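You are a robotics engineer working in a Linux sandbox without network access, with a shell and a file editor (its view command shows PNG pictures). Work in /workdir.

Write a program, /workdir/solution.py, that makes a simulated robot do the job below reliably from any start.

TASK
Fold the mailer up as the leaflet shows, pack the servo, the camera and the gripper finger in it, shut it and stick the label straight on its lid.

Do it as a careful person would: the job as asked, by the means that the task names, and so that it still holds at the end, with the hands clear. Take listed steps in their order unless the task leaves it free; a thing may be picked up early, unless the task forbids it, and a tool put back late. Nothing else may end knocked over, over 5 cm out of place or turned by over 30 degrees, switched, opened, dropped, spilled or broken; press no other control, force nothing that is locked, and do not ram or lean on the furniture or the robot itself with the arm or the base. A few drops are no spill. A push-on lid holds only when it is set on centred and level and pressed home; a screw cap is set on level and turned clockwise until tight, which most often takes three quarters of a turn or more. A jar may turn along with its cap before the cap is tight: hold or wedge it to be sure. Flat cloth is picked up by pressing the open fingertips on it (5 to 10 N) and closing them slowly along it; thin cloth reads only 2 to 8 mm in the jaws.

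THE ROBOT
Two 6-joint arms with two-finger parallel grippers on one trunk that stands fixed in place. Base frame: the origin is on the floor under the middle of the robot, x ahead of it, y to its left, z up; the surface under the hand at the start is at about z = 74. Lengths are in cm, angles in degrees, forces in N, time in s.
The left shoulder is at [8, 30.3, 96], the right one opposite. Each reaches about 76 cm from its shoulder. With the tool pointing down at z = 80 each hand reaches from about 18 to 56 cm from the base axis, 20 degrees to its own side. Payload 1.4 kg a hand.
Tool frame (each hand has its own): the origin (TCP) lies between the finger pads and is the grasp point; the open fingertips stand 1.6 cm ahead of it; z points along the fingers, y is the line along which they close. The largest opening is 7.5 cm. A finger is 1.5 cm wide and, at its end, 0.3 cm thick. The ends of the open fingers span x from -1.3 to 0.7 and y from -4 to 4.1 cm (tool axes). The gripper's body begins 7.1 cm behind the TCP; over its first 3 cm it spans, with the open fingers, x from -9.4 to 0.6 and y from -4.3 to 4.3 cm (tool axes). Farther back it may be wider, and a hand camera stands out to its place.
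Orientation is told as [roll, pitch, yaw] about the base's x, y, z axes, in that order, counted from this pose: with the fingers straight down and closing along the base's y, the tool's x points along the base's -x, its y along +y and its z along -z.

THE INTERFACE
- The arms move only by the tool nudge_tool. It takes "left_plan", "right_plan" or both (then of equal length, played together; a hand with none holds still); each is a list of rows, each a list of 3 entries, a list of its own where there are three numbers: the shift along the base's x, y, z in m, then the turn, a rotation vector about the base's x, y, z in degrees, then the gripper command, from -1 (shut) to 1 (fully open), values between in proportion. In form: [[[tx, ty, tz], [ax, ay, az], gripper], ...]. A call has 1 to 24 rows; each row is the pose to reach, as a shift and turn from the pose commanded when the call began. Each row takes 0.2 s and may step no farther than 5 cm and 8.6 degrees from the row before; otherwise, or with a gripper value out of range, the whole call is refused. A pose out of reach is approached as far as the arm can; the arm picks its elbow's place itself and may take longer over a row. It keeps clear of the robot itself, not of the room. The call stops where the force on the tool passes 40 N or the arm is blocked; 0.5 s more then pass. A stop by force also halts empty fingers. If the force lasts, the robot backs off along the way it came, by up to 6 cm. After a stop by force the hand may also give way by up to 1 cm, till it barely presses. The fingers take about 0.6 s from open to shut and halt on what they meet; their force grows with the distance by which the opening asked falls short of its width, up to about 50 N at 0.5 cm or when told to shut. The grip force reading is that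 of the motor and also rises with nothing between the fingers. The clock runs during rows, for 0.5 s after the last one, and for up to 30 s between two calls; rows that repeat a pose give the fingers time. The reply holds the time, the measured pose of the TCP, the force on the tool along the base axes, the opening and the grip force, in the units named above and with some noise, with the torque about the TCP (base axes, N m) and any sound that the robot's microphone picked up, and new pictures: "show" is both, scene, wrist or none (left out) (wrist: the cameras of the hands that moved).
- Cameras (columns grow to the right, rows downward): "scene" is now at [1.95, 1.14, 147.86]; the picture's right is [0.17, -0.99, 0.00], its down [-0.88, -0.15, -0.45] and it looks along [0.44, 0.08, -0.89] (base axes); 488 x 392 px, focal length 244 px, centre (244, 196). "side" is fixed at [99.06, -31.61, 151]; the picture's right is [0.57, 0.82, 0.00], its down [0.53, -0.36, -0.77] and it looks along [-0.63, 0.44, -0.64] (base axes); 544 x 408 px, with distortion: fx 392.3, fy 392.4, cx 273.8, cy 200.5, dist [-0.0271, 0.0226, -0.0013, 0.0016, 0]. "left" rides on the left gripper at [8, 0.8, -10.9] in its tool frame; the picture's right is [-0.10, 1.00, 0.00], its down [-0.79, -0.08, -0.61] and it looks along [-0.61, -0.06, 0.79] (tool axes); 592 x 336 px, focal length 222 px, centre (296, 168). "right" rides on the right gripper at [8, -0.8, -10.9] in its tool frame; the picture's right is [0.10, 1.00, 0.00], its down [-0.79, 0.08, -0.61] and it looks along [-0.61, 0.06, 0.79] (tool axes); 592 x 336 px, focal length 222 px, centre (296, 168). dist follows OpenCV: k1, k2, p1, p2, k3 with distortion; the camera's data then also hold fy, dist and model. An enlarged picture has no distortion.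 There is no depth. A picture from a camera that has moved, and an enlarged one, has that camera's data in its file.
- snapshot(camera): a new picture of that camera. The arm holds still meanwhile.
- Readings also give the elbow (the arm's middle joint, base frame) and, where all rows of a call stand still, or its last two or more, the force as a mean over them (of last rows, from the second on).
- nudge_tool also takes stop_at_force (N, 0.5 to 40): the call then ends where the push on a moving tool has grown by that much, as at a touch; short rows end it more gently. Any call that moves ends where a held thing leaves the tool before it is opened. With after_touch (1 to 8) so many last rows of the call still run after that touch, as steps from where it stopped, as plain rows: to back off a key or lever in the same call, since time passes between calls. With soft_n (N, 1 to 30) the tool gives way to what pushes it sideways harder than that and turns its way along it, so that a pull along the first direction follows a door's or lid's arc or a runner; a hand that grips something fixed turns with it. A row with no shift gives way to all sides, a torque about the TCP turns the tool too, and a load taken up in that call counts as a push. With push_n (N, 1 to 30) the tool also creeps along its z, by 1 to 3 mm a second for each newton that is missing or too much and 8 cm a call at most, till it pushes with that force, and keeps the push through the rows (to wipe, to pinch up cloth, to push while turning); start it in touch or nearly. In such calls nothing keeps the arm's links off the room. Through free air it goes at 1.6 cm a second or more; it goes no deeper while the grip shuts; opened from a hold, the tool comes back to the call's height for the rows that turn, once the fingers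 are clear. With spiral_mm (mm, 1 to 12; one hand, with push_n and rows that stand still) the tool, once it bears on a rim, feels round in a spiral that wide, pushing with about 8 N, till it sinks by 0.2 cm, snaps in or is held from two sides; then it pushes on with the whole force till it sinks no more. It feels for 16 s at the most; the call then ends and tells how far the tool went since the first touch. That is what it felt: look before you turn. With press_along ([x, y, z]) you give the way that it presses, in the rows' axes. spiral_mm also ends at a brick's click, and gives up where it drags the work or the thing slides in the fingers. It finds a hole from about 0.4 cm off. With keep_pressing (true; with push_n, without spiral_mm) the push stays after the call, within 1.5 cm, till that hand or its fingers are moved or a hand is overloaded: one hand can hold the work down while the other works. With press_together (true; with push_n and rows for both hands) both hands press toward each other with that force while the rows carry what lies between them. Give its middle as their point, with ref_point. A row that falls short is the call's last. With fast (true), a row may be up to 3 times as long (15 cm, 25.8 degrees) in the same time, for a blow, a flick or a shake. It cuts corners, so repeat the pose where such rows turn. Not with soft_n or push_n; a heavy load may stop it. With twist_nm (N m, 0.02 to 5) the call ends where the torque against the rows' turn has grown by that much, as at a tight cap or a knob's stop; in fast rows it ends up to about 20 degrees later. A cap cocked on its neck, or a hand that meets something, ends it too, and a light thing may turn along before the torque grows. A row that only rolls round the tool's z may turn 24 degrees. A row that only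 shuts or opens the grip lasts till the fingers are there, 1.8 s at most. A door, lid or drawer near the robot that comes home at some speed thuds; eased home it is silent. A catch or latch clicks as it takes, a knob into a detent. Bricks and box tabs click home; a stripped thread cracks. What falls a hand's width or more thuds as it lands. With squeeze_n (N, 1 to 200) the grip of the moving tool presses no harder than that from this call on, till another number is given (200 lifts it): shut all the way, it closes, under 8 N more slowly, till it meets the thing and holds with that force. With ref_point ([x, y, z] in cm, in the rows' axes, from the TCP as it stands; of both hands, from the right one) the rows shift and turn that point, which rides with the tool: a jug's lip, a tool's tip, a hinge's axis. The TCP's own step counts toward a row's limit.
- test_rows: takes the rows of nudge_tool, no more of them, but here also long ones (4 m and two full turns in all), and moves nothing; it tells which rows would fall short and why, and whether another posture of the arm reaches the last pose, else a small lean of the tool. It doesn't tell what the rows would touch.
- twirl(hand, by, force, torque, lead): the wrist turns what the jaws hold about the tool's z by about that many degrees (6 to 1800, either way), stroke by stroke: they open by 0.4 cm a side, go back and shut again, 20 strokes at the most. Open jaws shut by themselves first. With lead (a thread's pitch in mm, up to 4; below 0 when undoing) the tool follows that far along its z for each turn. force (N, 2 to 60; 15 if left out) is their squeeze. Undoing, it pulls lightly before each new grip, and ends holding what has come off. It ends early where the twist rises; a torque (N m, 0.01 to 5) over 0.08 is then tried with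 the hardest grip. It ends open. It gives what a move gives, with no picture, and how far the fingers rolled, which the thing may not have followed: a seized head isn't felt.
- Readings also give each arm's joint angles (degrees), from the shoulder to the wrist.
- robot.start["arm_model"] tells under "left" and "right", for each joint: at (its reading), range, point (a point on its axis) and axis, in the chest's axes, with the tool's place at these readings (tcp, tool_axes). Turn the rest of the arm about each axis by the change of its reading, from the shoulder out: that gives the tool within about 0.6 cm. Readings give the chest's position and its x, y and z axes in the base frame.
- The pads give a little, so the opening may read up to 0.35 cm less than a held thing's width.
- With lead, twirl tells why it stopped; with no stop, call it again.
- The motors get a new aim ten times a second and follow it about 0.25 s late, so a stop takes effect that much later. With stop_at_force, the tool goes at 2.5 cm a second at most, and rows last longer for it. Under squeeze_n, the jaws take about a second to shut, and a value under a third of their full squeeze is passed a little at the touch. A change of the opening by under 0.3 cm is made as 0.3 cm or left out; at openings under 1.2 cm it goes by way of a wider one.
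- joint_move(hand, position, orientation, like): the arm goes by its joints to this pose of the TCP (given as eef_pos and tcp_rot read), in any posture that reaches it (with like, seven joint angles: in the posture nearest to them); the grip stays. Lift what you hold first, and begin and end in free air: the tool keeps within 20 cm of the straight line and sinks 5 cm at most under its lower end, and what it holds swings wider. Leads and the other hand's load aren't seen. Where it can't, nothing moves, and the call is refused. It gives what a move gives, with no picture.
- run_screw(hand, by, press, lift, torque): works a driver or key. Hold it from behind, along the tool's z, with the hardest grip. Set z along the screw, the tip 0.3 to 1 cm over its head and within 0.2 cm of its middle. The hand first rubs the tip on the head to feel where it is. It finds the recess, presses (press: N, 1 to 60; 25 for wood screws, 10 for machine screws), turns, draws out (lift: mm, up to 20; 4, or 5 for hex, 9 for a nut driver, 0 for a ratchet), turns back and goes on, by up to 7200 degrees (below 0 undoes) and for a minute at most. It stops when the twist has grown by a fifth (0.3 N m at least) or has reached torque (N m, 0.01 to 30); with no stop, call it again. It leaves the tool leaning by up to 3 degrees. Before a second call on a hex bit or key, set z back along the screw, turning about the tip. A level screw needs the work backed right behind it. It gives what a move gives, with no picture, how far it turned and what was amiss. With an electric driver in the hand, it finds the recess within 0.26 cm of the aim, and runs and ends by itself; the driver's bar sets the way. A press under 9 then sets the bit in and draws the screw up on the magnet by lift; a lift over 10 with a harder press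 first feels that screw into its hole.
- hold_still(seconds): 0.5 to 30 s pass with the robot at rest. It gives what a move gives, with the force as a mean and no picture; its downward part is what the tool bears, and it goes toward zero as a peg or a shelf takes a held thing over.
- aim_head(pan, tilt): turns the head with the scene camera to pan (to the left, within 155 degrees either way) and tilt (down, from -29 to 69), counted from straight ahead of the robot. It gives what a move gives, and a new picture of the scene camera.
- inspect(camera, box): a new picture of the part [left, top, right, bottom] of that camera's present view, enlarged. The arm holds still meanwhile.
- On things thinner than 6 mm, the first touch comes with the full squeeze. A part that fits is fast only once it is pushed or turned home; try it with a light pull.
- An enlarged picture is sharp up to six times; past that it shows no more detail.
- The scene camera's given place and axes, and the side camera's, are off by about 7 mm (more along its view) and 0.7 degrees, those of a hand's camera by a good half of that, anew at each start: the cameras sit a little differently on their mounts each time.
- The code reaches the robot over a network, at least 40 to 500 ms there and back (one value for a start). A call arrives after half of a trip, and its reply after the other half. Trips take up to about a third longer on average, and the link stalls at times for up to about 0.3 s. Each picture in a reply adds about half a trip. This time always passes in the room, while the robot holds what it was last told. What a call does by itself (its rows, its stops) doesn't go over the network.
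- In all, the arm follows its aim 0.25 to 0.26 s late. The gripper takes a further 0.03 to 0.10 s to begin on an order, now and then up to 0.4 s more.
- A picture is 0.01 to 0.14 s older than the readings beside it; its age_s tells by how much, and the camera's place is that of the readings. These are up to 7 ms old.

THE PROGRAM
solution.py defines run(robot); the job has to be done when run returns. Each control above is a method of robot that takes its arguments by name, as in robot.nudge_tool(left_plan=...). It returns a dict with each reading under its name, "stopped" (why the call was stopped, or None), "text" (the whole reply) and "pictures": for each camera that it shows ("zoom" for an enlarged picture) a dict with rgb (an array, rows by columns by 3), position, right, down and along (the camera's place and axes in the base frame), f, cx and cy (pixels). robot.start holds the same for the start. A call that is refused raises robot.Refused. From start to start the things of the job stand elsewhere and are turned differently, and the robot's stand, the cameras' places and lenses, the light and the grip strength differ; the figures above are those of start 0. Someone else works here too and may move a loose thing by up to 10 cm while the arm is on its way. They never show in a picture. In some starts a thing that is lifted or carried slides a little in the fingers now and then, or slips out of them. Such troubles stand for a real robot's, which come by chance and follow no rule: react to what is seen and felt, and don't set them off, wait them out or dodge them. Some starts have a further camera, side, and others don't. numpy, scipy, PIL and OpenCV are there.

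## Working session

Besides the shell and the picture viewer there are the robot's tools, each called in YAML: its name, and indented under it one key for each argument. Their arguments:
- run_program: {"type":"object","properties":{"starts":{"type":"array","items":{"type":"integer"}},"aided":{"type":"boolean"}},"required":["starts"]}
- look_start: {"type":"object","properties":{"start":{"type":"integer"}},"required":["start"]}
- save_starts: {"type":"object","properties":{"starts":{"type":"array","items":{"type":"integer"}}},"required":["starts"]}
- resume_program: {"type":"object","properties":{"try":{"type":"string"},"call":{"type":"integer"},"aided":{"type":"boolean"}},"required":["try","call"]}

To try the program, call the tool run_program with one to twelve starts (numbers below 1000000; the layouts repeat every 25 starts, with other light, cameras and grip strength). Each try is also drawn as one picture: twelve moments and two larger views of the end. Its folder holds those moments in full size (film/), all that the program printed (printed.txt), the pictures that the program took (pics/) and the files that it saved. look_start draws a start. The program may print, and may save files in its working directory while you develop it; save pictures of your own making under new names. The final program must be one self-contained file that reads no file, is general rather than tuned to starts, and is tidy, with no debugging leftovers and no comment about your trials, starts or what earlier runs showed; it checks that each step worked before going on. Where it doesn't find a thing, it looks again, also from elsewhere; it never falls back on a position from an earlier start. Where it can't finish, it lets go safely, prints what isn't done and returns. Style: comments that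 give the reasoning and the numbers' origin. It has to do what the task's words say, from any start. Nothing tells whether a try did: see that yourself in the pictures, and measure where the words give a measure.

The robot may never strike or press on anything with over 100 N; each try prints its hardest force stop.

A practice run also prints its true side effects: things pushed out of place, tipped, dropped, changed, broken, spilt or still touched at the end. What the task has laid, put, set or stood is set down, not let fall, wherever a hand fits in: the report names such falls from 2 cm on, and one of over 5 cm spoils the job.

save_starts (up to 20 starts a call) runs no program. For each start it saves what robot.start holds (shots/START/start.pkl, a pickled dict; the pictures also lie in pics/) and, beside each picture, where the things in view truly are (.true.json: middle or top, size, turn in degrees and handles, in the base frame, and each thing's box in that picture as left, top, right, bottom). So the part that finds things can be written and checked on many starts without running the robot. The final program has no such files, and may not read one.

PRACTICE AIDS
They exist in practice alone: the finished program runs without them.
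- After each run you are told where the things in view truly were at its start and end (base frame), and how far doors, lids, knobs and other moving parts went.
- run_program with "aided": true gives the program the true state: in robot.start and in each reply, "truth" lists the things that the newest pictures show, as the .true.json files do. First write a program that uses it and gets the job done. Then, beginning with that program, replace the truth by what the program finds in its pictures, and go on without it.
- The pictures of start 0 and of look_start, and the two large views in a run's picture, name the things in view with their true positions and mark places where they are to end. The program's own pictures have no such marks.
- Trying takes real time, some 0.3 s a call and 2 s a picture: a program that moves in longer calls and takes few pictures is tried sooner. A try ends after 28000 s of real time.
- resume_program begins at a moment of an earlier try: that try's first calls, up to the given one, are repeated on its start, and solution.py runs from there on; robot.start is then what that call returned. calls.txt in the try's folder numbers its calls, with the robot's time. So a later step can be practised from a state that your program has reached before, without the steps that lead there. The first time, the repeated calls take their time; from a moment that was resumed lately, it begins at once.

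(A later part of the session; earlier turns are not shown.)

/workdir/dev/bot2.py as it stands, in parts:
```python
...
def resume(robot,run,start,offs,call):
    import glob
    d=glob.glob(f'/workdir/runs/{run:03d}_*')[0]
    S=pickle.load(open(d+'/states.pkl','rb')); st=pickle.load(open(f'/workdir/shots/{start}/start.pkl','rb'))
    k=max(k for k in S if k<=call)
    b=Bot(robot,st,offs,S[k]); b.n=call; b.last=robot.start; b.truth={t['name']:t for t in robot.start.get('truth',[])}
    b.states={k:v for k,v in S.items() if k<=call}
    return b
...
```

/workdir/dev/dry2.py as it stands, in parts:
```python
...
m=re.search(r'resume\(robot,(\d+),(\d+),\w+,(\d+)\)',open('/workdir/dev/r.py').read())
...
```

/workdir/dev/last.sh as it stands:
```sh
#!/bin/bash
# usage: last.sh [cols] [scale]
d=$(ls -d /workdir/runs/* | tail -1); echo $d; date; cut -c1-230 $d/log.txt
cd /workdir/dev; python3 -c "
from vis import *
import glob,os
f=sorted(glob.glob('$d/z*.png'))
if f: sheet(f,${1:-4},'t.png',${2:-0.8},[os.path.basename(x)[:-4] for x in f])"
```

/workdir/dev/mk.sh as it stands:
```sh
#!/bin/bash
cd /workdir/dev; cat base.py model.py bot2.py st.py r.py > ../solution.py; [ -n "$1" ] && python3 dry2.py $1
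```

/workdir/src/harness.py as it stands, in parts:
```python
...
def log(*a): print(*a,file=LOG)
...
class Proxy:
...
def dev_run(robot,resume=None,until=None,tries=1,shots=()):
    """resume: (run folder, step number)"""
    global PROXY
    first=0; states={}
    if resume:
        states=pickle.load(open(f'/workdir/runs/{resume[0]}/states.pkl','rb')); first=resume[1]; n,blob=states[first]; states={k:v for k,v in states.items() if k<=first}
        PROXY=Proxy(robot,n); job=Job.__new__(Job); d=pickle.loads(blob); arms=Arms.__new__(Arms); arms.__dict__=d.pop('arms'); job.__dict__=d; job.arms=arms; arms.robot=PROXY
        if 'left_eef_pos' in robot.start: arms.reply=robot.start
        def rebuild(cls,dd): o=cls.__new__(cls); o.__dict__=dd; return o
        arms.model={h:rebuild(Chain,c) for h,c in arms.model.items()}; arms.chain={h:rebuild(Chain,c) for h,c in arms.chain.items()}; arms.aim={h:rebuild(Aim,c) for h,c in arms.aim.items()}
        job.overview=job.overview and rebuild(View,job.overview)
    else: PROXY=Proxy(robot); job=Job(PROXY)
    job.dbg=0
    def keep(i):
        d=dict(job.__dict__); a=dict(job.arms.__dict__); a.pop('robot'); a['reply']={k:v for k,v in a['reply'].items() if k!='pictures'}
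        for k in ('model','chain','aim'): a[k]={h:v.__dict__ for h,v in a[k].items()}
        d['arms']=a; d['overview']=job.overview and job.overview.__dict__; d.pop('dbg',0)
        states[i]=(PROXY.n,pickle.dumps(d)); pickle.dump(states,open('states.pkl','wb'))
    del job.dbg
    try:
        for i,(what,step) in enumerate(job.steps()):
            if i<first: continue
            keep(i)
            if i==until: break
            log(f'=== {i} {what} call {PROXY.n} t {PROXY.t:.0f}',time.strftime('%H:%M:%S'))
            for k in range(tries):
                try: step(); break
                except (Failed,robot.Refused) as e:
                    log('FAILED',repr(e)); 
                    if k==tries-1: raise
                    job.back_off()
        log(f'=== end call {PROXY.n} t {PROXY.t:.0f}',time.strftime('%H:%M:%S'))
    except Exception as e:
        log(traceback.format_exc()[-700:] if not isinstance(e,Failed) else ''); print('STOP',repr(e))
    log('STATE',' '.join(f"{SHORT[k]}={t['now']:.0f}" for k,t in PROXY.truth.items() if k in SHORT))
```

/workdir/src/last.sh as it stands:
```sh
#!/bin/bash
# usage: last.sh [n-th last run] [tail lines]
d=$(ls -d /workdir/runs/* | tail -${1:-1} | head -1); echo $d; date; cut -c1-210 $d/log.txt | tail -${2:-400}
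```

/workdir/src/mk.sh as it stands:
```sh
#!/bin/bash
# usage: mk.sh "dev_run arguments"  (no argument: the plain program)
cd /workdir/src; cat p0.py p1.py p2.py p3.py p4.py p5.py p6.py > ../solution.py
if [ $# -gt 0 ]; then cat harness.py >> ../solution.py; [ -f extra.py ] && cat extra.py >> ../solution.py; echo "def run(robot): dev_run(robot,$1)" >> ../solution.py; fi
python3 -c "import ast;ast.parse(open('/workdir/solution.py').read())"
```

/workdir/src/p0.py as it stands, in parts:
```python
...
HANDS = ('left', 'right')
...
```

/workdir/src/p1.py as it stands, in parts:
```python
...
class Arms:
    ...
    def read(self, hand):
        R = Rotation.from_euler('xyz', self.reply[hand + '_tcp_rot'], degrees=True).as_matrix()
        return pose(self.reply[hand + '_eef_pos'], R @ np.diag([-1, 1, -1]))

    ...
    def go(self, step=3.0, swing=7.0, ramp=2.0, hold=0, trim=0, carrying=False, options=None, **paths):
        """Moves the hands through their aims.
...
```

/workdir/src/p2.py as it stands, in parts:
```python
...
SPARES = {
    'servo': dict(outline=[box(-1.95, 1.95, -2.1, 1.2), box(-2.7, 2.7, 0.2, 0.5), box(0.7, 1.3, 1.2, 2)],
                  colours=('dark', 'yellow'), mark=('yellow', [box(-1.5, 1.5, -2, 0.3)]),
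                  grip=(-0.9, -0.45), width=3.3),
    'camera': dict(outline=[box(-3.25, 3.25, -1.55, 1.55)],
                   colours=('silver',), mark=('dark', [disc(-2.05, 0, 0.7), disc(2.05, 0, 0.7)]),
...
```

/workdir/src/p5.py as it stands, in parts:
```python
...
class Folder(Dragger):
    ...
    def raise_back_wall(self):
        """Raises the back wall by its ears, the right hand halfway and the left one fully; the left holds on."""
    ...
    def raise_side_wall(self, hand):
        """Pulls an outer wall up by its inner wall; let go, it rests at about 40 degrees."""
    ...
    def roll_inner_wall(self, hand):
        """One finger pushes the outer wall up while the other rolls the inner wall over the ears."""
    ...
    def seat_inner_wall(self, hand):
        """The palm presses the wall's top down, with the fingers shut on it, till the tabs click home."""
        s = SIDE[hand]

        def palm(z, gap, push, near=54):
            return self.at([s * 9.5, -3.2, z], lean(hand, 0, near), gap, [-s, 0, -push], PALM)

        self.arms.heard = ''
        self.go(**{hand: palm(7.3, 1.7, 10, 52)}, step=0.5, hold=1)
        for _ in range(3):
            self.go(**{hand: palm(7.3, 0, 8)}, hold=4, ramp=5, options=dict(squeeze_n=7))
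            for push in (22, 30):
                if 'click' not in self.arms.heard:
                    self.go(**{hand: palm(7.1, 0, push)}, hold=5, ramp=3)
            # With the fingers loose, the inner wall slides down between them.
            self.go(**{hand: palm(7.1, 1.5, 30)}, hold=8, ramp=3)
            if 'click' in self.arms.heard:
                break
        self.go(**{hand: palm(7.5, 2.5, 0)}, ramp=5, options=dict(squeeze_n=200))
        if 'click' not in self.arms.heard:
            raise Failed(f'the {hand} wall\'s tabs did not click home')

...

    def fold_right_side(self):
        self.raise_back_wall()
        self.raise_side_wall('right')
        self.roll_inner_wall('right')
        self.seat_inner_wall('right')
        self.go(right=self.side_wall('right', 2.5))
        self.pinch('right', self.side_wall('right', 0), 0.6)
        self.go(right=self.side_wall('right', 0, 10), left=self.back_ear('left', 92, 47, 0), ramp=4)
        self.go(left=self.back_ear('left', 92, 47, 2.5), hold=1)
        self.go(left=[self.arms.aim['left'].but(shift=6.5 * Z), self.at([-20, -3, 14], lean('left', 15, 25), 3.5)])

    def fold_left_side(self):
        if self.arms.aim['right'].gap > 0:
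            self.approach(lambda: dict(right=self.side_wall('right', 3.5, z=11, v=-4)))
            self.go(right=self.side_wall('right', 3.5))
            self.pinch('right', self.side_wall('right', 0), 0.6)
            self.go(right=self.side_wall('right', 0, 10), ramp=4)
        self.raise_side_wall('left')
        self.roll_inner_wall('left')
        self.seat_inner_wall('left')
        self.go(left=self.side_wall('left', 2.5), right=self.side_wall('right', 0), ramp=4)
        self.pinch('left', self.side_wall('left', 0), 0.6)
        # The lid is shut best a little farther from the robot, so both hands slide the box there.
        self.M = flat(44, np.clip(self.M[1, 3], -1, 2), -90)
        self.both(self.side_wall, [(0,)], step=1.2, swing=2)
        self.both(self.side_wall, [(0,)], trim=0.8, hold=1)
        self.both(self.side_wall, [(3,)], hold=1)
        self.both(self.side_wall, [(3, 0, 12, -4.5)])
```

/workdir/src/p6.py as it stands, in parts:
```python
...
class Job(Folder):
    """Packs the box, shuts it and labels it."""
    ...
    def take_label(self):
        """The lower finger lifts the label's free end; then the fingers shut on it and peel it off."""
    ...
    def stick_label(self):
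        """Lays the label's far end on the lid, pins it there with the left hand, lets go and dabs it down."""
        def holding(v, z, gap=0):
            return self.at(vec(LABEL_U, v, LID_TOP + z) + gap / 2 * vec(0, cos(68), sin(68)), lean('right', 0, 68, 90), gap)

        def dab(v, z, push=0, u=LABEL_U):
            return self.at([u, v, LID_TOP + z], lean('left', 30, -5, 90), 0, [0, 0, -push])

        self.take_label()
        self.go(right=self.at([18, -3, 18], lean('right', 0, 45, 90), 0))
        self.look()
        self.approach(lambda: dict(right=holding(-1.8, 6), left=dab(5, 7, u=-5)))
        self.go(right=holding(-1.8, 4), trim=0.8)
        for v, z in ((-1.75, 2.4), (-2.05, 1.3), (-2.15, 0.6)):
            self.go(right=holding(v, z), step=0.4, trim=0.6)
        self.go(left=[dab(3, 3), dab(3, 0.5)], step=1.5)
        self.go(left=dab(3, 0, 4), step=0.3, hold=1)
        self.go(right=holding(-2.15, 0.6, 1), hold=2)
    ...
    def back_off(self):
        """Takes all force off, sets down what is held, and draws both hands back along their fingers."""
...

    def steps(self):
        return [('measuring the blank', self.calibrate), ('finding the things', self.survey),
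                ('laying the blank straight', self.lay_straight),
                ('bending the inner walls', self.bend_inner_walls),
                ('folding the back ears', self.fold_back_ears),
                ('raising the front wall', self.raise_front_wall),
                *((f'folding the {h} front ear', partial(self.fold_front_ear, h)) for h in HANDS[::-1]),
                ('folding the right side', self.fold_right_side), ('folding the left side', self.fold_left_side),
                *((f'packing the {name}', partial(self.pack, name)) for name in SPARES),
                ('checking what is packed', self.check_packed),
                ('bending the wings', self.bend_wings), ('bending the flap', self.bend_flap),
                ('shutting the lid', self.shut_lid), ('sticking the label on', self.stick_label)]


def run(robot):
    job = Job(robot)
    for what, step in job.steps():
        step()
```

resume_program:
  try: "069_start9"
  call: 86
  aided: true

```text
start 9: the program ran to its end; ended at 266 s after 47 calls; force stops 0; side effects: spares box left back ear is still touched; spares box right side is still touched; spares box right inner is still touched; spares box left front ear is still touched; spares box right roll is still touched; picture: runs/070_start9/film.png
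truly, at the start (base frame, cm): mailer middle [41.5, -2.2, 74.1], turned -100.0 degrees; servo middle [28.5, 40.4, 74.9], turned 28.0 degrees; mailer inside top [41.9, -2.3, 74.3], turned -100.0 degrees; camera middle [27.8, 25.1, 74.9], turned 112.0 degrees; gripper finger middle [45.3, 44.8, 74.9], turned 16.0 degrees; label middle [33.0, -38.2, 81.5], turned -105.0 degrees; mailer left front ear middle [34.4, 11.6, 74.1], turned to -0.0 degrees (shut 90.0, open 0.0); label feeder middle [37.1, -39.3, 77.7], turned -105.0 degrees; mailer left inner wall middle [45.2, 18.1, 74.1], turned to 0.0 degrees (shut 90.0, open 0.0); mailer left wall top middle [44.5, 14.5, 74.1], turned to 0.0 degrees (shut 90.0, open 0.0); mailer left outer wall middle [43.9, 10.8, 74.1], turned to 0.0 degrees (shut 90.0, open 0.0); mailer front wall middle [32.1, -0.5, 74.1], turned to 0.0 degrees (shut 90.0, open 0.0); mailer left back ear middle [53.0, 8.2, 74.1], turned to 0.0 degrees (shut 90.0, open 0.0); mailer right inner wall middle [37.8, -22.5, 74.1], turned to 0.0 degrees (shut 90.0, open 0.0); mailer right wall top middle [38.5, -18.9, 74.1], turned to 0.0 degrees (shut 90.0, open 0.0); mailer back wall middle [50.9, -3.9, 74.1], turned to -0.0 degrees (shut 90.0, open 0.0)
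truly, at the end (base frame, cm): mailer middle [39.6, -1.8, 74.1], turned -91.0 degrees; servo middle [28.5, 40.4, 74.9], turned 28.0 degrees; mailer inside top [40.0, -1.8, 74.3], turned -91.0 degrees; camera middle [27.8, 25.1, 74.9], turned 112.0 degrees; gripper finger middle [45.3, 44.8, 74.9], turned 16.0 degrees; label middle [33.0, -38.2, 81.5], turned -105.0 degrees; mailer right back ear middle [42.9, -11.3, 77.4], turned to 89.5 degrees (shut 90.0, open 0.0); mailer left back ear middle [43.2, 7.6, 77.4], turned to 91.1 degrees (shut 90.0, open 0.0); mailer right inner wall middle [39.5, -9.9, 78.0], turned to 90.9 degrees (shut 90.0, open 0.0); mailer right outer wall middle [39.4, -11.7, 77.6], turned to 89.0 degrees (shut 90.0, open 0.0); mailer right wall top middle [39.5, -11.4, 81.1], turned to 70.1 degrees (shut 90.0, open 0.0); mailer left outer wall middle [39.9, 11.5, 74.2], turned to 0.6 degrees (shut 90.0, open 0.0); mailer left front ear middle [36.0, 7.8, 77.8], turned to 90.6 degrees (shut 90.0, open 0.0); mailer right front ear middle [35.6, -11.2, 77.8], turned to 89.4 degrees (shut 90.0, open 0.0); mailer left wall top middle [39.9, 15.2, 74.2], turned to 0.8 degrees (shut 90.0, open 0.0); mailer back wall middle [45.8, -1.9, 77.6], turned to 89.8 degrees (shut 90.0, open 0.0)
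truly, parts that move: mailer left front ear turns from 90 (shut) to 0 (open) degrees: -0 at the start, -18.2 to 172 on the way, 90.6 at the end; mailer left inner wall turns from 90 (shut) to 0 (open) degrees: 0 at the start, 0 to 40.8 on the way, 40.6 at the end; mailer left wall top turns from 90 (shut) to 0 (open) degrees: 0 at the start, 0 to 0.9 on the way, 0.8 at the end; mailer left outer wall turns from 90 (shut) to 0 (open) degrees: 0 at the start, 0 to 1.5 on the way, 0.6 at the end; mailer front wall turns from 90 (shut) to 0 (open) degrees: 0 at the start, 0 to 143.4 on the way, 75.6 at the end; mailer left back ear turns from 90 (shut) to 0 (open) degrees: 0 at the start, 0 to 96.6 on the way, 91.1 at the end; mailer right inner wall turns from 90 (shut) to 0 (open) degrees: 0 at the start, 0 to 120.8 on the way, 90.9 at the end; mailer right wall top turns from 90 (shut) to 0 (open) degrees: 0 at the start, -1.6 to 71 on the way, 70.1 at the end
STOP Failed("the right wall's tabs did not click home")
```

```bash
/workdir/src/last.sh | tail -n +16
```

```text
99 _go  l[-9.8,1.5,3.2] e[-0.4,-0.4,-0.1] F[-1,-1,14] g0.21  MAI(39.4,-1.7,0.2,-92) B=90 
100 _go  l[-9.8,1.4,3.1] e[-0.4,-0.5,-0.2] F[-2,2,17] g0.21  
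101 _go  r[24.4,-1.7,10] e[0.1,-0.2,0] F[-1,-1,1] g5.00  
102 LOOK [ 38.9  -1.8 -92.2] err [-0.5 -0.1 -0.2] n 198  {'Ro': -1}
103 _go  r[19.0,-1.6,2.6] e[0.1,-0.1,-0.2] F[0,-1,1] g5.00  
104 _go  r[18.6,-1.8,3.1] e[-0.2,-0.3,0] F[0,0,-1] g0.21  Ri=52 Rt=5 Ro=4 
105 _go  r[10.8,-1.8,10.2] e[-0.2,-0.3,-0.5] F[2,0,-1] g0.21  MAI(39.1,-2.0,0.3,-94,t1) Ri=18 Rt=-2 Ro=82 
106 _go  r[14.7,-1.7,9.2] e[-0.4,-0.2,-0.4] F[-3,0,-3] g0.21  Ri=28 Ro=56 
107 _go  r[14.8,-1.6,9.4] e[-0.3,-0.1,-0.2] F[1,1,-1] g3.01  Ri=32 Ro=48 
108 _go  r[15.7,-1.6,14.6] e[0.1,-0.1,0.1] F[1,-1,-2] g3.01  
109 _go  r[20.6,2.7,7.4] e[-0.1,-0.1,-0.3] F[0,0,0] g2.51  Ro=38 
110 _go  r[14.1,2.9,7.5] e[-0.5,0.1,0.2] F[2,-1,1] g6.31  Ri=44 Rt=3 Ro=76 
111 _go  r[11.3,2.8,7.7] e[-0.3,0,0.2] F[3,-2,1] g6.30  Ri=48 Ro=90 
112 _go  r[8.4,2.8,7.9] e[-0.8,0,0.6] F[1,0,2] g6.02  Ri=62 Rt=9 
113 _go  r[8.1,3.1,7.2] e[0.1,0.3,0.6] F[5,-1,4] g6.33  Ri=71 
114 _go  r[8.0,3.3,6.1] e[0.4,0.5,0.5] F[4,1,2] g5.64  Ri=88 Rt=12 
115 _go  r[8.1,3.3,5.2] e[0.4,0.5,0.5] F[3,1,1] g4.84  Ri=110 Rt=9 
117 _go  r[8.3,3.6,4.5] e[0.3,0.8,0.7] F[5,-1,7] g3.90  MAI(39.3,-1.8,0.1,-92) Ri=121 Rt=12 
118 _go  r[8.6,3.7,4.2] e[0,0.9,1.1] F[5,-5,13] g3.17  Ri=116 Rfe=90 Rt=28 
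119 _go  r[8.9,3.7,4.0] e[-0.2,0.9,1.2] F[9,-4,13] g2.53  Ri=120 Rt=34 
120 _go  r[9.3,-3.3,8.5] e[-0.2,-0.1,1.2] F[7,-11,24] g2.04  Rt=44 
121 _go  r[9.1,-3.3,8.3] e[-0.4,-0.1,1.0] F[4,-6,16] g2.60  Ri=111 
122 _go  r[9.3,-3.5,7.5] e[-0.2,-0.3,0.4] F[3,-6,27] g2.58  
123 _go  r[9.5,-3.7,7.2] e[0,-0.5,0.1] F[1,-7,34] g2.52  Rt=49 
124 _go  r[9.5,-3.7,7.2] e[0,-0.5,0.1] F[1,-7,34] g2.51  
125 _go  r[9.1,-3.2,8.0] e[-0.4,0,0.7] F[0,-2,15] g2.50  
126 _go  r[9.4,-3.6,7.4] e[-0.1,-0.4,0.3] F[0,-5,28] g2.49  Ri=108 Rt=51 
127 _go  r[9.6,-3.7,7.2] e[0.1,-0.5,0.1] F[0,-5,33] g2.41  
128 _go  r[9.6,-3.6,7.2] e[0.1,-0.4,0.1] F[1,-6,33] g2.27  Ri=106 Rt=57 
129 _go  r[9.3,-3.1,8.1] e[-0.2,0.1,0.8] F[2,-2,12] g2.20  
130 _go  r[9.5,-3.4,7.4] e[0,-0.2,0.3] F[1,-5,28] g2.15  
131 _go  r[9.7,-3.6,7.2] e[0.2,-0.4,0.1] F[2,-7,34] g2.05  Rt=62 
132 _go  r[9.8,-3.6,7.1] e[0.3,-0.4,0] F[1,-5,34] g1.71  Ri=100 Rt=71 
133 _go  r[9.1,-3.0,8.1] e[-0.4,0.2,0.6] F[0,0,1] g2.49  Ri=91 
FAILED Failed("the right wall's tabs did not click home")

STATE Ri=91 Li=41 Rfe=89 Lfe=91 Rt=70 Lt=1 Ro=89 Lo=1 Rbe=90 Lbe=91 B=90 Rw=0 lid=-0 Lw=0 F=76
```

```bash
cd /workdir; sed -n 108,136p dev/st.py; for f in $(grep -l "click" runs/0[345]*/log.txt | tail -3); do echo $f; grep -B12 -A1 "click" $f | cut -c1-200 | sed 's/ M=.*//' | head -32; done
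```

```text
def tuck(b,h,near=45,v=2.8):
    s=SG[h]; k=h[0].upper()
    def tips(I,O,F=(0,0),v=v,near=near):
        I,O=np.array(I),np.array(O); d=O-I; m=(I+O)/2
        R=lean(h,np.degrees(np.arctan2(-d[1],d[0]))); n=R[:,1]*np.sign(R[0,1]); R=turn(n,near)@R
        return b.at([s*m[0],v,m[1]],R,min(7.5,np.hypot(*d)),[-s*F[0],0,F[1]])
    def go(tag,pts,**k): b.go(**{h:[tips(*p) for p in pts]},**k); b.show(tag,[h])
    go('behind',[((19.5,16),(22,15.5),(0,0),1,35),((19.5,8),(22,7.3))])
    go('push',[((15.5,8.3),(20.5,6),(0.5,0)),((12,9.1),(17.2,5.5),(1.3,0))],step=1.5); b.expect(**{k+'o':85,k+'i':40})
    go('push',[((9,9.4),(14.2,5.7),(2,-0.5))],step=1.5)
    go('push',[((6.8,9.2),(11.6,5.4),(2.5,-1))],step=1.5)
    for psi,O,F in ((160,(10.4,4.6),(3,-2)),(180,(10,4.2),(3,-3)),(200,(10,3.8),(3,-3)),(220,(10,3.3),(3,-3)),(240,(10,3),(2.5,-4)),(255,(10,2.8),(2,-4))):
        I=9.5+4.3*cos(psi)+0.2*sin(psi),6.9+4.3*sin(psi)-0.2*cos(psi)
        b.expect(**{k+'o':90,k+'t':(psi-90)/2,k+'i':(psi-90)/2})
        go(f'over{psi}',[(I,O,F)],step=1,hold=1)
    seat(b,h,v+(lean(h,0,near)@(PALM-TIP))[1]+0.6)
def seat(b,h,v0):
    s=SG[h]
    def P(z,gap,F,near=54): return b.at([s*9.5,v0,z],lean(h,0,near),gap,[-s*1,0,-F],PALM)
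    b.go(**{h:P(7.3,1.7,10,52)},step=0.5,hold=1); b.show('palm',[h])
    b.heard=''
    for i in range(3):
        b.go(**{h:P(7.3,0,8)},hold=4,squeeze_n=7,dF=5); b.show('close',[h])
        for F in (22,30):
            b.go(**{h:P(7.1,0,F)},hold=5,dF=3); b.show(f'press{F}',[h])
            if 'click' in b.heard: break
        b.go(**{h:P(7.1,1.5,30)},hold=8); b.show('loose',[h])
        if 'click' in b.heard: break
    b.go(**{h:P(7.5,2.5,0)},dF=5,squeeze_n=200); b.show('open',[h])
runs/047_start9/log.txt
right_finger_gap: 0.93
right_grip_force: 3.9
right_joint angles: [41.0, 31.0, 0.0, 138.1, -36.1, 122.8, 30.0]
right_elbow: [17.81, -19.79, 118.61]
right joints allow a turn about the tool's z of: [90.0, -100.0]
chest position: [-0.03, 0.0, 96.0]
chest axes: [[1.0, 0.0, 0.0005], [0.0, 1.0, -0.0001], [-0.0005, 0.0001, 1.0]]
head pan, tilt: [-1.9, 64.7]
113 wait  r[ 9.6 -4.3  6.8] e[ 0.2 -0.3 -0.3] F[ 0. -0. 26.] g0.93 B=91.1 Lfe=89.9 Lbe=89.3 Lt=0.7 Li=42 Rfe=89.6 Ro=90 Rt=74.3 Rw=-1.4
[]
114 wait  r[ 9.6 -4.3  6.7] e[ 0.2 -0.3 -0.4] F[ 0. -0. 26.] g0.95 B=91.1 Lfe=89.9 Lbe=89.3 Lt=0.6 Li=42 Rfe=89.6 Ro=89.8 Rt=77.8 Rw=-1.4
[]
   # 115 ['heard: click, click']
115 wait  r[ 9.5 -4.3  6.7] e[ 0.2 -0.3 -0.4] F[-0. -1. 27.] g0.95 B=91.1 Lfe=89.9 Lbe=89.3 Lt=0.6 Li=42 Rfe=89.6 Ro=89.7 Rt=80.1 Rw=-1.4
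['heard: click, click']
116 shut  r[ 9.7 -4.2  6.7] e[ 0.2 -0.4 -0.4] F[ 0. -4. 30.] g0.88 B=91.1 Lfe=89.9 Lbe=89.2 Lt=0.6 Li=42 Rfe=89.6 Ro=90 Rt=80.2 Rw=-1.4
runs/050_start9/log.txt
   # 145 ['stopped in row 5 (left hand): the held thing left the tool; the commanded pose is now the measured one']
146 palm  l[-9.3 -3.5  7.5] e[ 0.2 -0.6  0.2] F[ -3. -10.  20.] g1.64 B=90.2 Lfe=90 Lbe=90 Lo=90.3 Lt=46.2 Li=123.9 Rfe=89.6 Ro=90 Rt=89.9 Ri=90.5
147 close  l[-9.6 -3.5  7.4] e[-0.1 -0.6  0.1] F[-5. -6. 19.] g0.84 Lfe=90 Lbe=90 Lo=90.4 Lt=59.3 Li=120.3 Rfe=89.6 Ro=90 Rt=89.9 Ri=90.5
148 press22  l[-9.8 -3.7  6.9] e[-0.3 -0.8 -0.2] F[-2. -8. 29.] g0.92 Lfe=89.6 Lbe=89.6 Lo=90 Lt=71.6 Li=108.5 Rfe=89.6 Ro=90 Rt=89.9 Ri=90.5
   # 149 ['heard: click, click']
149 press30  l[-10.   -3.9   6.6] e[-0.5 -1.  -0.5] F[-1. -8. 34.] g0.93 Lfe=89.6 Lbe=89.6 Lo=90 Lt=80.3 Li=100 Rfe=89.6 Ro=90 Rt=89.9 Ri=90.5
```

View /workdir/runs/070_start9/film.png

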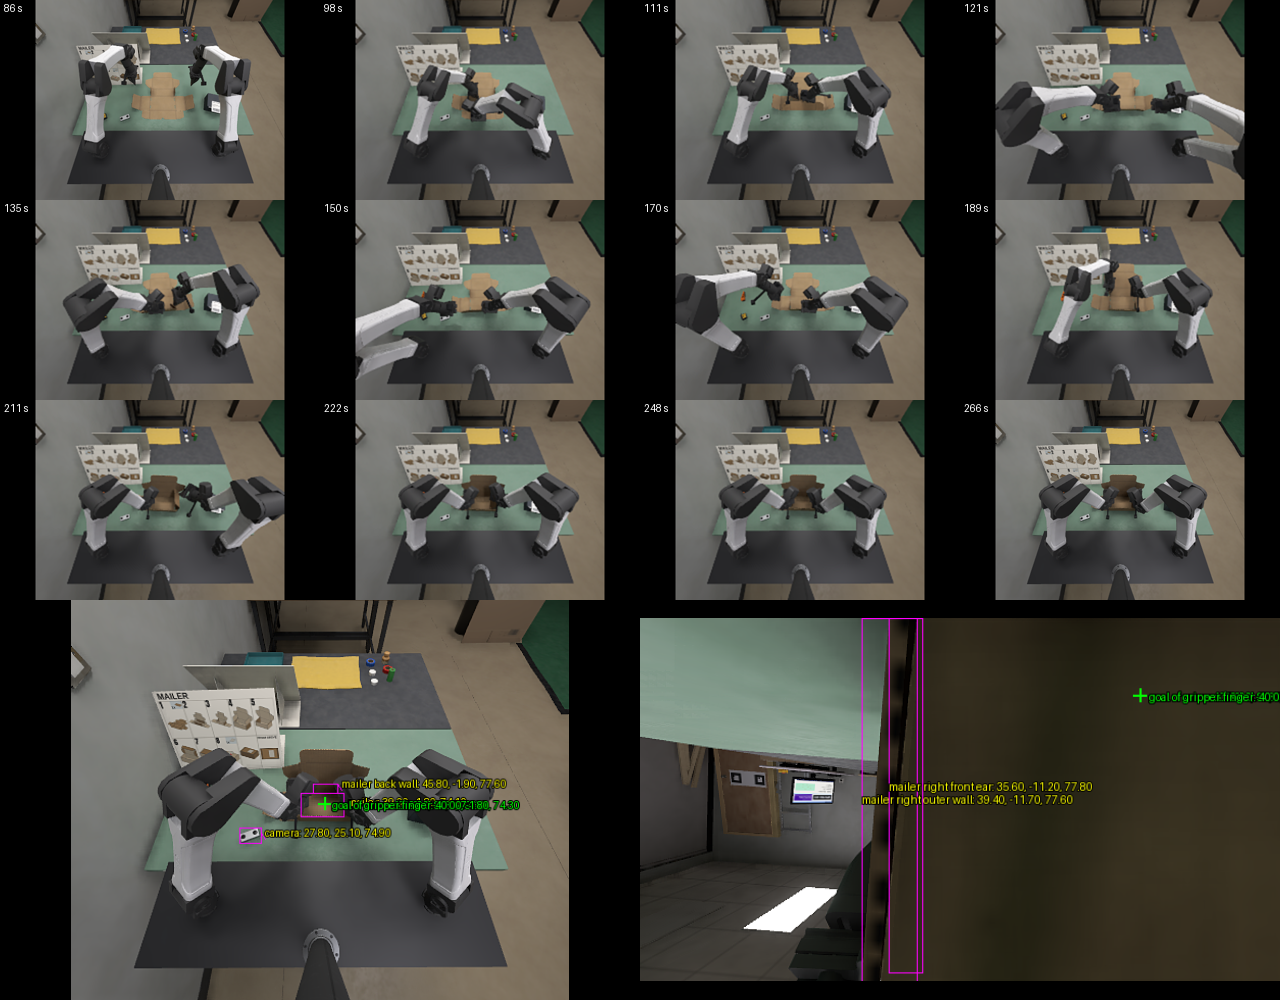

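```bash
cd /workdir; grep -h "over\|palm\|close\|press\|loose\|push\|open" runs/050_start9/log.txt runs/049_start9/log.txt runs/048_start9/log.txt | cut -c1-190 | sed 's/ M=.*//; s/B=[0-9.]* //; s/[LR][fb]e=[0-9.]* *//g' | head -50
```

```text
146 palm  l[-9.3 -3.5  7.5] e[ 0.2 -0.6  0.2] F[ -3. -10.  20.] g1.64 Lo=90.3 Lt=46.2 Li=123.9 Ro=90 Rt=89.9 Ri=90.5
147 close  l[-9.6 -3.5  7.4] e[-0.1 -0.6  0.1] F[-5. -6. 19.] g0.84 Lo=90.4 Lt=59.3 Li=120.3 Ro=90 Rt=89.9 Ri=90.5
148 press22  l[-9.8 -3.7  6.9] e[-0.3 -0.8 -0.2] F[-2. -8. 29.] g0.92 Lo=90 Lt=71.6 Li=108.5 Ro=90 Rt=89.9 Ri=90.5
149 press30  l[-10.   -3.9   6.6] e[-0.5 -1.  -0.5] F[-1. -8. 34.] g0.93 Lo=90 Lt=80.3 Li=100 Ro=90 Rt=89.9 Ri=90.5
150 loose  l[-9.8 -3.9  6.4] e[-0.3 -1.  -0.7] F[ 1. -4. 32.] g1.53 Lo=89.6 Lt=91.6 Li=88.7 Ro=90 Rt=89.9 Ri=90.5
151 open  l[-9.  -3.2  7.3] e[ 0.5 -0.3 -0.2] F[ 2.  0. -1.] g2.53 Lo=89.6 Lt=91.5 Li=87.9 Ro=90.1 Rt=89.9 Ri=90.5
136 push  l[-14.3   2.7   7.5] e[ 0.3 -0.1  0.2] F[-0. -1.  2.] g6.31 F=87.8 Lo=63.7 Lt=3.6 Li=56.3 Ro=89.6 Rt=89.9
137 push  l[-10.8   2.7   8. ] e[ 0.8 -0.1  0.5] F[-2. -1.  1.] g6.31 F=87.8 Lo=70.7 Lt=6.3 Li=68.7 Ro=89.7 Rt=89.9
138 push  l[-8.6  2.7  7.7] e[ 0.6 -0.1  0.4] F[-2. -1.  2.] g6.01 F=87.8 Lo=82.2 Lt=6.2 Li=67.5 Ro=89.7 Rt=89.9
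139 over160  l[-7.6  2.6  6.7] e[ 0.3 -0.2  0.2] F[-2.  0.  2.] g6.33 Lo=90.4 Lt=6.3 Li=69.1 Ro=89.7 Rt=89.9
140 over180  l[-7.5  2.7  5.8] e[ 0.1 -0.1  0.1] F[-2.  0.  1.] g5.64 Lo=90.4 Lt=10 Li=83.9 Ro=89.9 Rt=89.9
141 over200  l[-7.5  2.8  4.8] e[0.2 0.  0.1] F[-3. -1.  4.] g4.95 Lo=90.4 Lt=11.1 Li=102.4 Ro=90 Rt=89.9
142 over220  l[-7.8  2.9  4. ] e[0.2 0.1 0.3] F[-3. -0.  3.] g3.97 Lo=90.4 Lt=9.9 Li=121.3 Ro=90.1 Rt=89.9
143 over240  l[-8.3  2.9  3.2] e[0.2 0.1 0.1] F[-3. -3.  5.] g2.79 Lo=90.4 Lt=9.7 Li=140.9 Ro=90.2 Rt=89.9
144 over255  l[-8.7  2.9  3.1] e[0.4 0.1 0.3] F[-3. -1.  4.] g1.91 Lo=90.4 Lt=31.2 Li=131.9 Ro=90.2 Rt=89.9
146 palm  l[-9.2 -3.7  7.6] e[ 0.3 -0.2  0.3] F[-1. -5. 17.] g1.65 Lo=90.4 Lt=43 Li=126.4 Ro=90 Rt=89.9
148 close  l[-9.4 -3.6  7.4] e[ 0.1 -0.1  0.1] F[ 0. -2. 17.] g1.11 Lo=90 Lt=63.1 Li=114 Ro=89.7 Rt=89.9
149 press22  l[-9.6 -3.8  6.9] e[-0.1 -0.3 -0.2] F[ 0. -3. 25.] g1.11 Lo=89.8 Lt=69.6 Li=108.3 Ro=89.8 Rt=89.9
150 press28  l[-9.8 -4.   6.7] e[-0.3 -0.5 -0.4] F[-1. -1. 30.] g1.11 Lo=89.8 Lt=69.6 Li=108.3 Ro=89.8 Rt=89.9
151 press30  l[-9.7 -4.   6.7] e[-0.2 -0.6 -0.4] F[-1. -2. 31.] g1.11 Lo=89.8 Lt=69.6 Li=108.2 Ro=89.8 Rt=89.9
152 press30  l[-9.7 -4.   6.7] e[-0.2 -0.6 -0.4] F[-2. -2. 30.] g1.12 Lo=89.8 Lt=69.6 Li=108.2 Ro=89.8 Rt=89.9
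153 press30  l[-9.7 -4.   6.7] e[-0.2 -0.6 -0.4] F[-1. -2. 31.] g1.12 Lo=89.8 Lt=69.6 Li=108.2 Ro=89.8 Rt=89.9
154 press30  l[-9.7 -4.   6.7] e[-0.2 -0.6 -0.4] F[-2. -1. 32.] g1.12 Lo=89.8 Lt=69.7 Li=108.2 Ro=89.9 Rt=89.9
155 loose  l[-9.6 -3.9  6.7] e[-0.1 -0.5 -0.4] F[ 1. -2. 30.] g1.61 Lo=89.8 Lt=70.2 Li=107.7 Ro=89.9 Rt=89.9
156 open  l[-9.  -3.5  7.6] e[ 0.5 -0.   0.1] F[ 1. -0.  0.] g2.52 Lo=88.7 Lt=57.6 Li=101.9 Ro=89.9 Rt=89.9
136 push  l[-14.9   2.5   8.6] e[ 0.2 -0.3  0.2] F[-1.  0.  0.] g7.50 F=87.8 Lo=59 Lt=3.6 Li=56.2 Ro=89.6 Rt=90
137 push  l[-9.4  3.5  9.5] e[0.4 0.7 1.1] F[-3. -1.  1.] g7.50 F=87.8 Lo=72.7 Lt=1.2 Li=44 Ro=89.7 Rt=90
138 over150  l[-7.4  4.2  9.8] e[0.8 1.4 2.9] F[-5. -2.  8.] g6.64 lid=-1.2 Lo=90.4 Lt=-0.7 Li=26.1 Ro=90 Rt=89.9
139 over180  l[-6.4  4.8  9.3] e[1.2 2.  3.6] F[-5. -4. 10.] g6.52 lid=-1.2 Lo=90.4 Lt=5.4 Li=32.7 Ro=90.3 Rt=89.9
140 over200  l[-5.9  4.9  8.8] e[1.8 2.1 4.1] F[-8. -7. 14.] g6.51 lid=-1.2 Lo=90.4 Lt=8.7 Li=39.1 Ro=90.3 Rt=89.9
141 over220  l[-5.6  5.2  8.4] e[2.5 2.4 4.6] F[ -7. -10.  17.] g6.49 lid=-1.2 Lo=90.4 Lt=10.5 Li=44.3 Ro=90.3 Rt=89.9
142 over240  l[-5.5  5.4  7.9] e[3.  2.6 4.8] F[ -5. -10.  19.] g6.48 lid=-1.2 Lo=90.4 Lt=11.3 Li=52.1 Ro=90.3 Rt=89.9
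143 over255  l[-5.6  5.4  7.7] e[3.5 2.6 4.9] F[-3. -8. 18.] g6.46 lid=-1.2 Lo=90.4 Lt=11.3 Li=56.3 Ro=90.3 Rt=89.9
144 palm  l[-6.6 -2.2 11. ] e[2.9 1.3 3.7] F[ -1. -13.  25.] g6.45 lid=-1.2 Lo=90.2 Lt=8.9 Li=58 Ro=90.2 Rt=89.9
145 close  l[-10.7  -2.4   8.1] e[-1.2  1.1  0.8] F[-4.  2. 14.] g6.12 F=87.9 Lo=35.8 Lt=18 Li=106.1 Ro=90.3 Rt=90
146 press22  l[-10.8  -2.6   8. ] e[-1.3  0.9  0.9] F[-6. -0. 22.] g6.10 F=87.9 Lo=35.8 Lt=18.6 Li=105.4 Ro=90.3 Rt=90
147 press28  l[-11.   -2.7   7.6] e[-1.5  0.7  0.5] F[-6. -1. 26.] g6.10 F=87.9 Lo=35.7 Lt=19.6 Li=104.6 Ro=90.3 Rt=90
148 press30  l[-11.   -2.8   7.5] e[-1.5  0.7  0.4] F[-5. -2. 29.] g6.10 F=87.9 Lo=35 Lt=24.9 Li=99.9 Ro=90.3 Rt=90
149 press30  l[-11.   -2.8   7.5] e[-1.5  0.7  0.4] F[-6. -2. 28.] g6.10 F=87.9 Lo=34.8 Lt=26.7 Li=98.2 Ro=90.3 Rt=90
150 press30  l[-11.   -2.8   7.5] e[-1.5  0.7  0.4] F[-7. -2. 28.] g6.10 F=87.9 Lo=34.5 Lt=28.8 Li=96.2 Ro=90.3 Rt=90
151 press30  l[-11.   -2.8   7.5] e[-1.5  0.7  0.4] F[-7. -2. 27.] g6.10 F=87.9 Lo=34.3 Lt=30.7 Li=94.4 Ro=90.3 Rt=90
152 loose  l[-11.   -2.8   7.5] e[-1.5  0.7  0.4] F[-7. -3. 27.] g6.09 F=87.9 Lo=34 Lt=33.1 Li=92.2 Ro=90.3 Rt=90
154 open  l[-9.  -3.3  8.1] e[0.5 0.2 0.6] F[1. 2. 2.] g2.45 F=87.9 Lo=21.2 Lt=38.3 Li=117.7 Ro=90.3 Rt=89.7
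```

```bash
cd /workdir; for r in 044 045 046 047 ; do echo $r; grep -h "over\|palm\|close\|press\|loose\|push\|open\|seat\|shut" runs/${r}_start9/log.txt | cut -c1-190 | sed 's/ M=.*//; s/L[a-z]*=[0-9.]* *//g' | head -18; done
```

```text
044
95 push  r[14.7  2.8  8.6] e[-0.4 -0.   0.1] F[ 1. -0.  2.] g7.50 Rfe=95.9 Rbe=88.7 Ro=63.5 Rt=3.7 Ri=56.9 Rw=-0.8
96 push  r[9.3 2.8 8.8] e[-0.6  0.   0.4] F[ 1. -1.  1.] g7.50 Rfe=95.9 Rbe=89.2 Ro=80.2 Rt=4.9 Ri=61.6 Rw=-1.4
97 over150  r[7.8 3.1 7.6] e[-0.4  0.3  0.7] F[3. 0. 3.] g6.61 Rfe=95.9 Rbe=90 Ro=90.4 Rt=4.1 Ri=63.4 Rw=-2.9
98 over180  r[7.6 3.3 6.1] e[-0.   0.5  0.4] F[ 3. -0.  1.] g5.62 Rfe=95.9 Rbe=90 Ro=90.4 Rt=9.3 Ri=88.4 Rw=-2.9
99 over200  r[7.5 3.2 5.1] e[-0.2  0.4  0.4] F[3. 0. 3.] g4.97 Rfe=95.9 Rbe=90 Ro=90.4 Rt=10.1 Ri=106.4 Rw=-2.8
100 over220  r[7.8 3.2 4.3] e[-0.3  0.4  0.5] F[ 4. -2.  5.] g4.01 Rfe=90.3 Rbe=90 Ro=90.3 Rt=9.7 Ri=123.4 Rw=-2.8
101 over240  r[8.1 3.2 3.9] e[-0.5  0.4  0.8] F[ 4. -4. 10.] g3.08 Rfe=89.5 Rbe=89.6 Ro=89.7 Rt=27.8 Ri=118.4 Rw=-2.5
102 over255  r[8.5 3.2 3.7] e[-0.6  0.4  0.9] F[ 5. -3. 10.] g2.23 Rfe=89.6 Rbe=89.6 Ro=90.1 Rt=37 Ri=120.9 Rw=-2.7
103 palm  r[ 9.  -3.4  8.9] e[-0.5  0.4  1.6] F[  4. -11.  23.] g1.81 Rfe=89.5 Rbe=89.6 Ro=89.9 Rt=46.4 Ri=118.2 Rw=-2.5
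104 close  r[ 9.2 -3.2  8.6] e[-0.3  0.6  1.3] F[ 4. -8. 22.] g1.10 Rfe=90 Rbe=90.1 Ro=90.4 Rt=51.6 Ri=123.6 Rw=-2.4
105 press18  r[ 9.3 -3.2  7.7] e[-0.2  0.6  0.6] F[ 2. -4. 20.] g1.01 Rfe=90.1 Rbe=90.1 Ro=90.4 Rt=54.8 Ri=122.8 Rw=-2.1
045
107 press22  l[-9.6  1.6  2.9] e[-0.7 -0.1 -0.4] F[-1. -1.  0.] g0.21 r[ 9.5 -3.5  7.2] e[-0.   0.3  0.1] F[ 2. -6. 30.] g1.02 B=91.3 Rfe=90 Rbe=90 Ro=90.4 Rt
109 press26  l[-9.8  1.7  2.9] e[-0.9 -0.  -0.4] F[-0.  3. -0.] g0.21 r[ 9.5 -3.4  6.9] e[-0.   0.3 -0.2] F[ 4. -7. 34.] g0.99 B=91.2 Rfe=89.8 Rbe=89.8 Ro=90.
110 press30  l[-9.8  1.7  2.9] e[-0.9 -0.  -0.4] F[-1.  0.  0.] g0.21 r[ 9.5 -3.4  6.8] e[-0.   0.3 -0.3] F[ 2. -4. 36.] g0.99 B=91.2 Rfe=89.7 Rbe=89.7 Ro=90.
046
109 press18  l[-9.6  1.3  2.7] e[-0.7 -0.4 -0.6] F[-0.  2.  8.] g0.21 r[ 9.5 -3.6  7.5] e[-0.   0.1  0.4] F[ 2. -4. 24.] g0.91 B=91.1 Rfe=90 Ro=90.3 Rt=61.2 Rw
110 press22  l[-9.6  1.4  2.7] e[-0.7 -0.3 -0.6] F[-1.  1. 10.] g0.21 r[ 9.5 -3.9  7.1] e[-0.  -0.1  0. ] F[ 2. -3. 26.] g0.93 B=91.1 Rfe=89.9 Ro=90.3 Rt=65.5 
111 press26  l[-9.6  1.4  2.7] e[-0.7 -0.3 -0.6] F[-1.  1. 10.] g0.21 r[ 9.6 -4.1  6.8] e[ 0.1 -0.3 -0.3] F[ 1. -3. 28.] g0.93 B=91.1 Rfe=89.8 Ro=90.2 Rt=69.2 
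112 press29  l[-9.6  1.3  2.7] e[-0.7 -0.4 -0.6] F[-1.  0. 11.] g0.21 r[ 9.7 -4.1  6.8] e[ 0.2 -0.3 -0.3] F[-0. -2. 27.] g0.93 B=91.1 Rfe=89.7 Ro=90.1 Rt=71.5 
116 shut  r[ 9.7 -4.1  6.8] e[ 0.2 -0.3 -0.3] F[ 2. -1. 27.] g0.87 B=91.1 Rfe=89.9 Rbe=89.8 Ro=90.3 Rt=74.2 Rw=-1.4
117 open  r[ 9.2 -3.7  7.8] e[-0.3  0.1  0.3] F[-1.  1. -2.] g2.48 B=91.1 Rfe=89.7 Rbe=89.6 Ro=89.7 Rt=77.2 Rw=-1.4
047
116 shut  r[ 9.7 -4.2  6.7] e[ 0.2 -0.4 -0.4] F[ 0. -4. 30.] g0.88 B=91.1 Rfe=89.6 Ro=90 Rt=80.2 Rw=-1.4
117 loose  r[ 9.5 -4.2  6.6] e[ 0.  -0.4 -0.5] F[-3. -2. 27.] g1.45 B=91.1 Rfe=89.5 Ro=89.6 Rt=90.4 Rw=-1.4
118 open  r[ 9.1 -3.6  7.6] e[-0.4  0.2  0.1] F[ 1. -1. -1.] g2.45 B=91.1 Rfe=89.5 Ro=89.6 Rt=90.2 Rw=-1.4
120 over  r[ 9.4 -1.   8.8] e[ 0.  -0.  -0.2] F[ 2. -1.  0.] g0.91 B=91.1 Rfe=89.5 Ro=89.6 Rt=90.2 Rw=-1.4
```

```bash
cd /workdir/src; grep "===" ../runs/070_start9/log.txt; python3 - <<'E'
s=open('p5.py').read()
old=s[s.index("        for _ in range(3):\n            self.go(**{hand: palm(7.3, 0, 8)}"):s.index("        self.go(**{hand: palm(7.5, 2.5, 0)}")]
new='''        for _ in range(4):
            # A firm squeeze levers the ears down; a light one then keeps the tabs over their slots.
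            self.go(**{hand: palm(7.3, 0, 10)}, hold=4, ramp=5, options=dict(squeeze_n=25))
            for push in (20, 28):
                if 'click' not in self.arms.heard:
                    self.go(**{hand: palm(7.1, 0, push)}, hold=5, ramp=3, options=dict(squeeze_n=8))
            # With the fingers loose, the inner wall slides down between them.
            self.go(**{hand: palm(7.1, 1.5, 28)}, hold=8, ramp=3)
            if 'click' in self.arms.heard:
                break
'''
s=s.replace(old,new)
s=s.replace('''    def fold_right_side(self):
        self.raise_back_wall()
        self.raise_side_wall('right')
        self.roll_inner_wall('right')
        self.seat_inner_wall('right')
''','''    def change_holder(self):
        """The right hand takes over holding the box, by the wall that it has just locked."""
''')
s=s.replace('''    def fold_left_side(self):
        if self''','''    def hold_right_wall(self):
        if self''')
s=s.replace('''        self.raise_side_wall('left')
        self.roll_inner_wall('left')
        self.seat_inner_wall('left')
''','''
    def slide_box(self):
        """The lid is shut best a little farther from the robot, so both hands slide the box there."""
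''')
s=s.replace('''        # The lid is shut best a little farther from the robot, so both hands slide the box there.
''','')
open('p5.py','w').write(s)
s=open('p6.py').read()
a=s.index("    def steps(self):")
s=s[:a]+'''    def steps(self):
        """What is to be done, each with the moves that do it. A step that fails is begun anew."""
        def side(hand):
            return [partial(move, hand) for move in (self.raise_side_wall, self.roll_inner_wall, self.seat_inner_wall)]

        return [('measuring the blank', [self.calibrate]), ('finding the things', [self.survey]),
                ('laying the blank straight', [self.lay_straight]),
                ('bending the inner walls', [self.bend_inner_walls]),
                ('folding the back ears', [self.fold_back_ears]),
                ('raising the front wall', [self.raise_front_wall]),
                *((f'folding the {h} front ear', [partial(self.fold_front_ear, h)]) for h in HANDS[::-1]),
                ('folding the right side', [self.raise_back_wall, *side('right'), self.change_holder]),
                ('folding the left side', [self.hold_right_wall, *side('left'), self.slide_box]),
                *((f'packing the {name}', [partial(self.pack, name)]) for name in SPARES),
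                ('checking what is packed', [self.check_packed]),
                ('bending the wings', [self.bend_wings]), ('bending the flap', [self.bend_flap]),
                ('shutting the lid', [self.shut_lid]), ('sticking the label on', [self.take_label, self.stick_label])]


def run(robot):
    job = Job(robot)
    for what, moves in job.steps():
        for move in moves:
            move()
'''
s=s.replace("        self.take_label()\n","")
open('p6.py','w').write(s)
s=open('harness.py').read()
s=s.replace("first=0; states={}","first=(0,0); states={}; key=lambda k:k if isinstance(k,tuple) else (k,0)")
s=s.replace("first=resume[1]; n,blob","states={key(k):v for k,v in states.items()}; first=key(resume[1]); n,blob")
a=s.index("        for i,(what,step) in enumerate(job.steps()):"); b=s.index("        log(f'=== end call")
s=s[:a]+'''        for i,(what,moves) in enumerate(job.steps()):
            if i<first[0]: continue
            if i==until: keep((i,0)); break
            for k in range(tries):
                try:
                    for j,move in enumerate(moves):
                        if k==0 and (i,j)<first: continue
                        if k==0: keep((i,j))
                        log(f'=== {i},{j} {what} call {PROXY.n} t {PROXY.t:.0f}',time.strftime('%H:%M:%S'))
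                        move()
                    break
                except (Failed,robot.Refused) as e:
                    log('FAILED',repr(e)); 
                    if k==tries-1: raise
                    job.back_off()
'''+s[b:]
open('harness.py','w').write(s)
s=open('dry.py').read()
s=s.replace("            step()\n","            for m in step: m()\n")
open('dry.py','w').write(s)
E
sed -n '/def change_holder/,$p' p5.py; python3 dry.py [9] -q; ./mk.sh "resume=('070_start9',8)"
```

```text
=== 8 folding the right side call 86 t 0 14:30:14
    def change_holder(self):
        """The right hand takes over holding the box, by the wall that it has just locked."""
        self.go(right=self.side_wall('right', 2.5))
        self.pinch('right', self.side_wall('right', 0), 0.6)
        self.go(right=self.side_wall('right', 0, 10), left=self.back_ear('left', 92, 47, 0), ramp=4)
        self.go(left=self.back_ear('left', 92, 47, 2.5), hold=1)
        self.go(left=[self.arms.aim['left'].but(shift=6.5 * Z), self.at([-20, -3, 14], lean('left', 15, 25), 3.5)])

    def hold_right_wall(self):
        if self.arms.aim['right'].gap > 0:
            self.approach(lambda: dict(right=self.side_wall('right', 3.5, z=11, v=-4)))
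            self.go(right=self.side_wall('right', 3.5))
            self.pinch('right', self.side_wall('right', 0), 0.6)
            self.go(right=self.side_wall('right', 0, 10), ramp=4)

    def slide_box(self):
        """The lid is shut best a little farther from the robot, so both hands slide the box there."""
        self.go(left=self.side_wall('left', 2.5), right=self.side_wall('right', 0), ramp=4)
        self.pinch('left', self.side_wall('left', 0), 0.6)
        self.M = flat(44, np.clip(self.M[1, 3], -1, 2), -90)
        self.both(self.side_wall, [(0,)], step=1.2, swing=2)
        self.both(self.side_wall, [(0,)], trim=0.8, hold=1)
        self.both(self.side_wall, [(3,)], hold=1)
        self.both(self.side_wall, [(3, 0, 12, -4.5)])
#### layout 9
   stroke [  41.5   -2.2 -100. ] -> [ 38.5  -3.  -90. ]
   take servo (0, -5)
   aside servo [28.5 40.4 28. ] -> [33. 40.  0.]
   take servo (0, 22, -1.2)
   take camera (180, 22, -1.2)
   take gripper finger (0, 20, -1.6)
   ok 244 412 work [ 38.5  -3.  -90. ]
```

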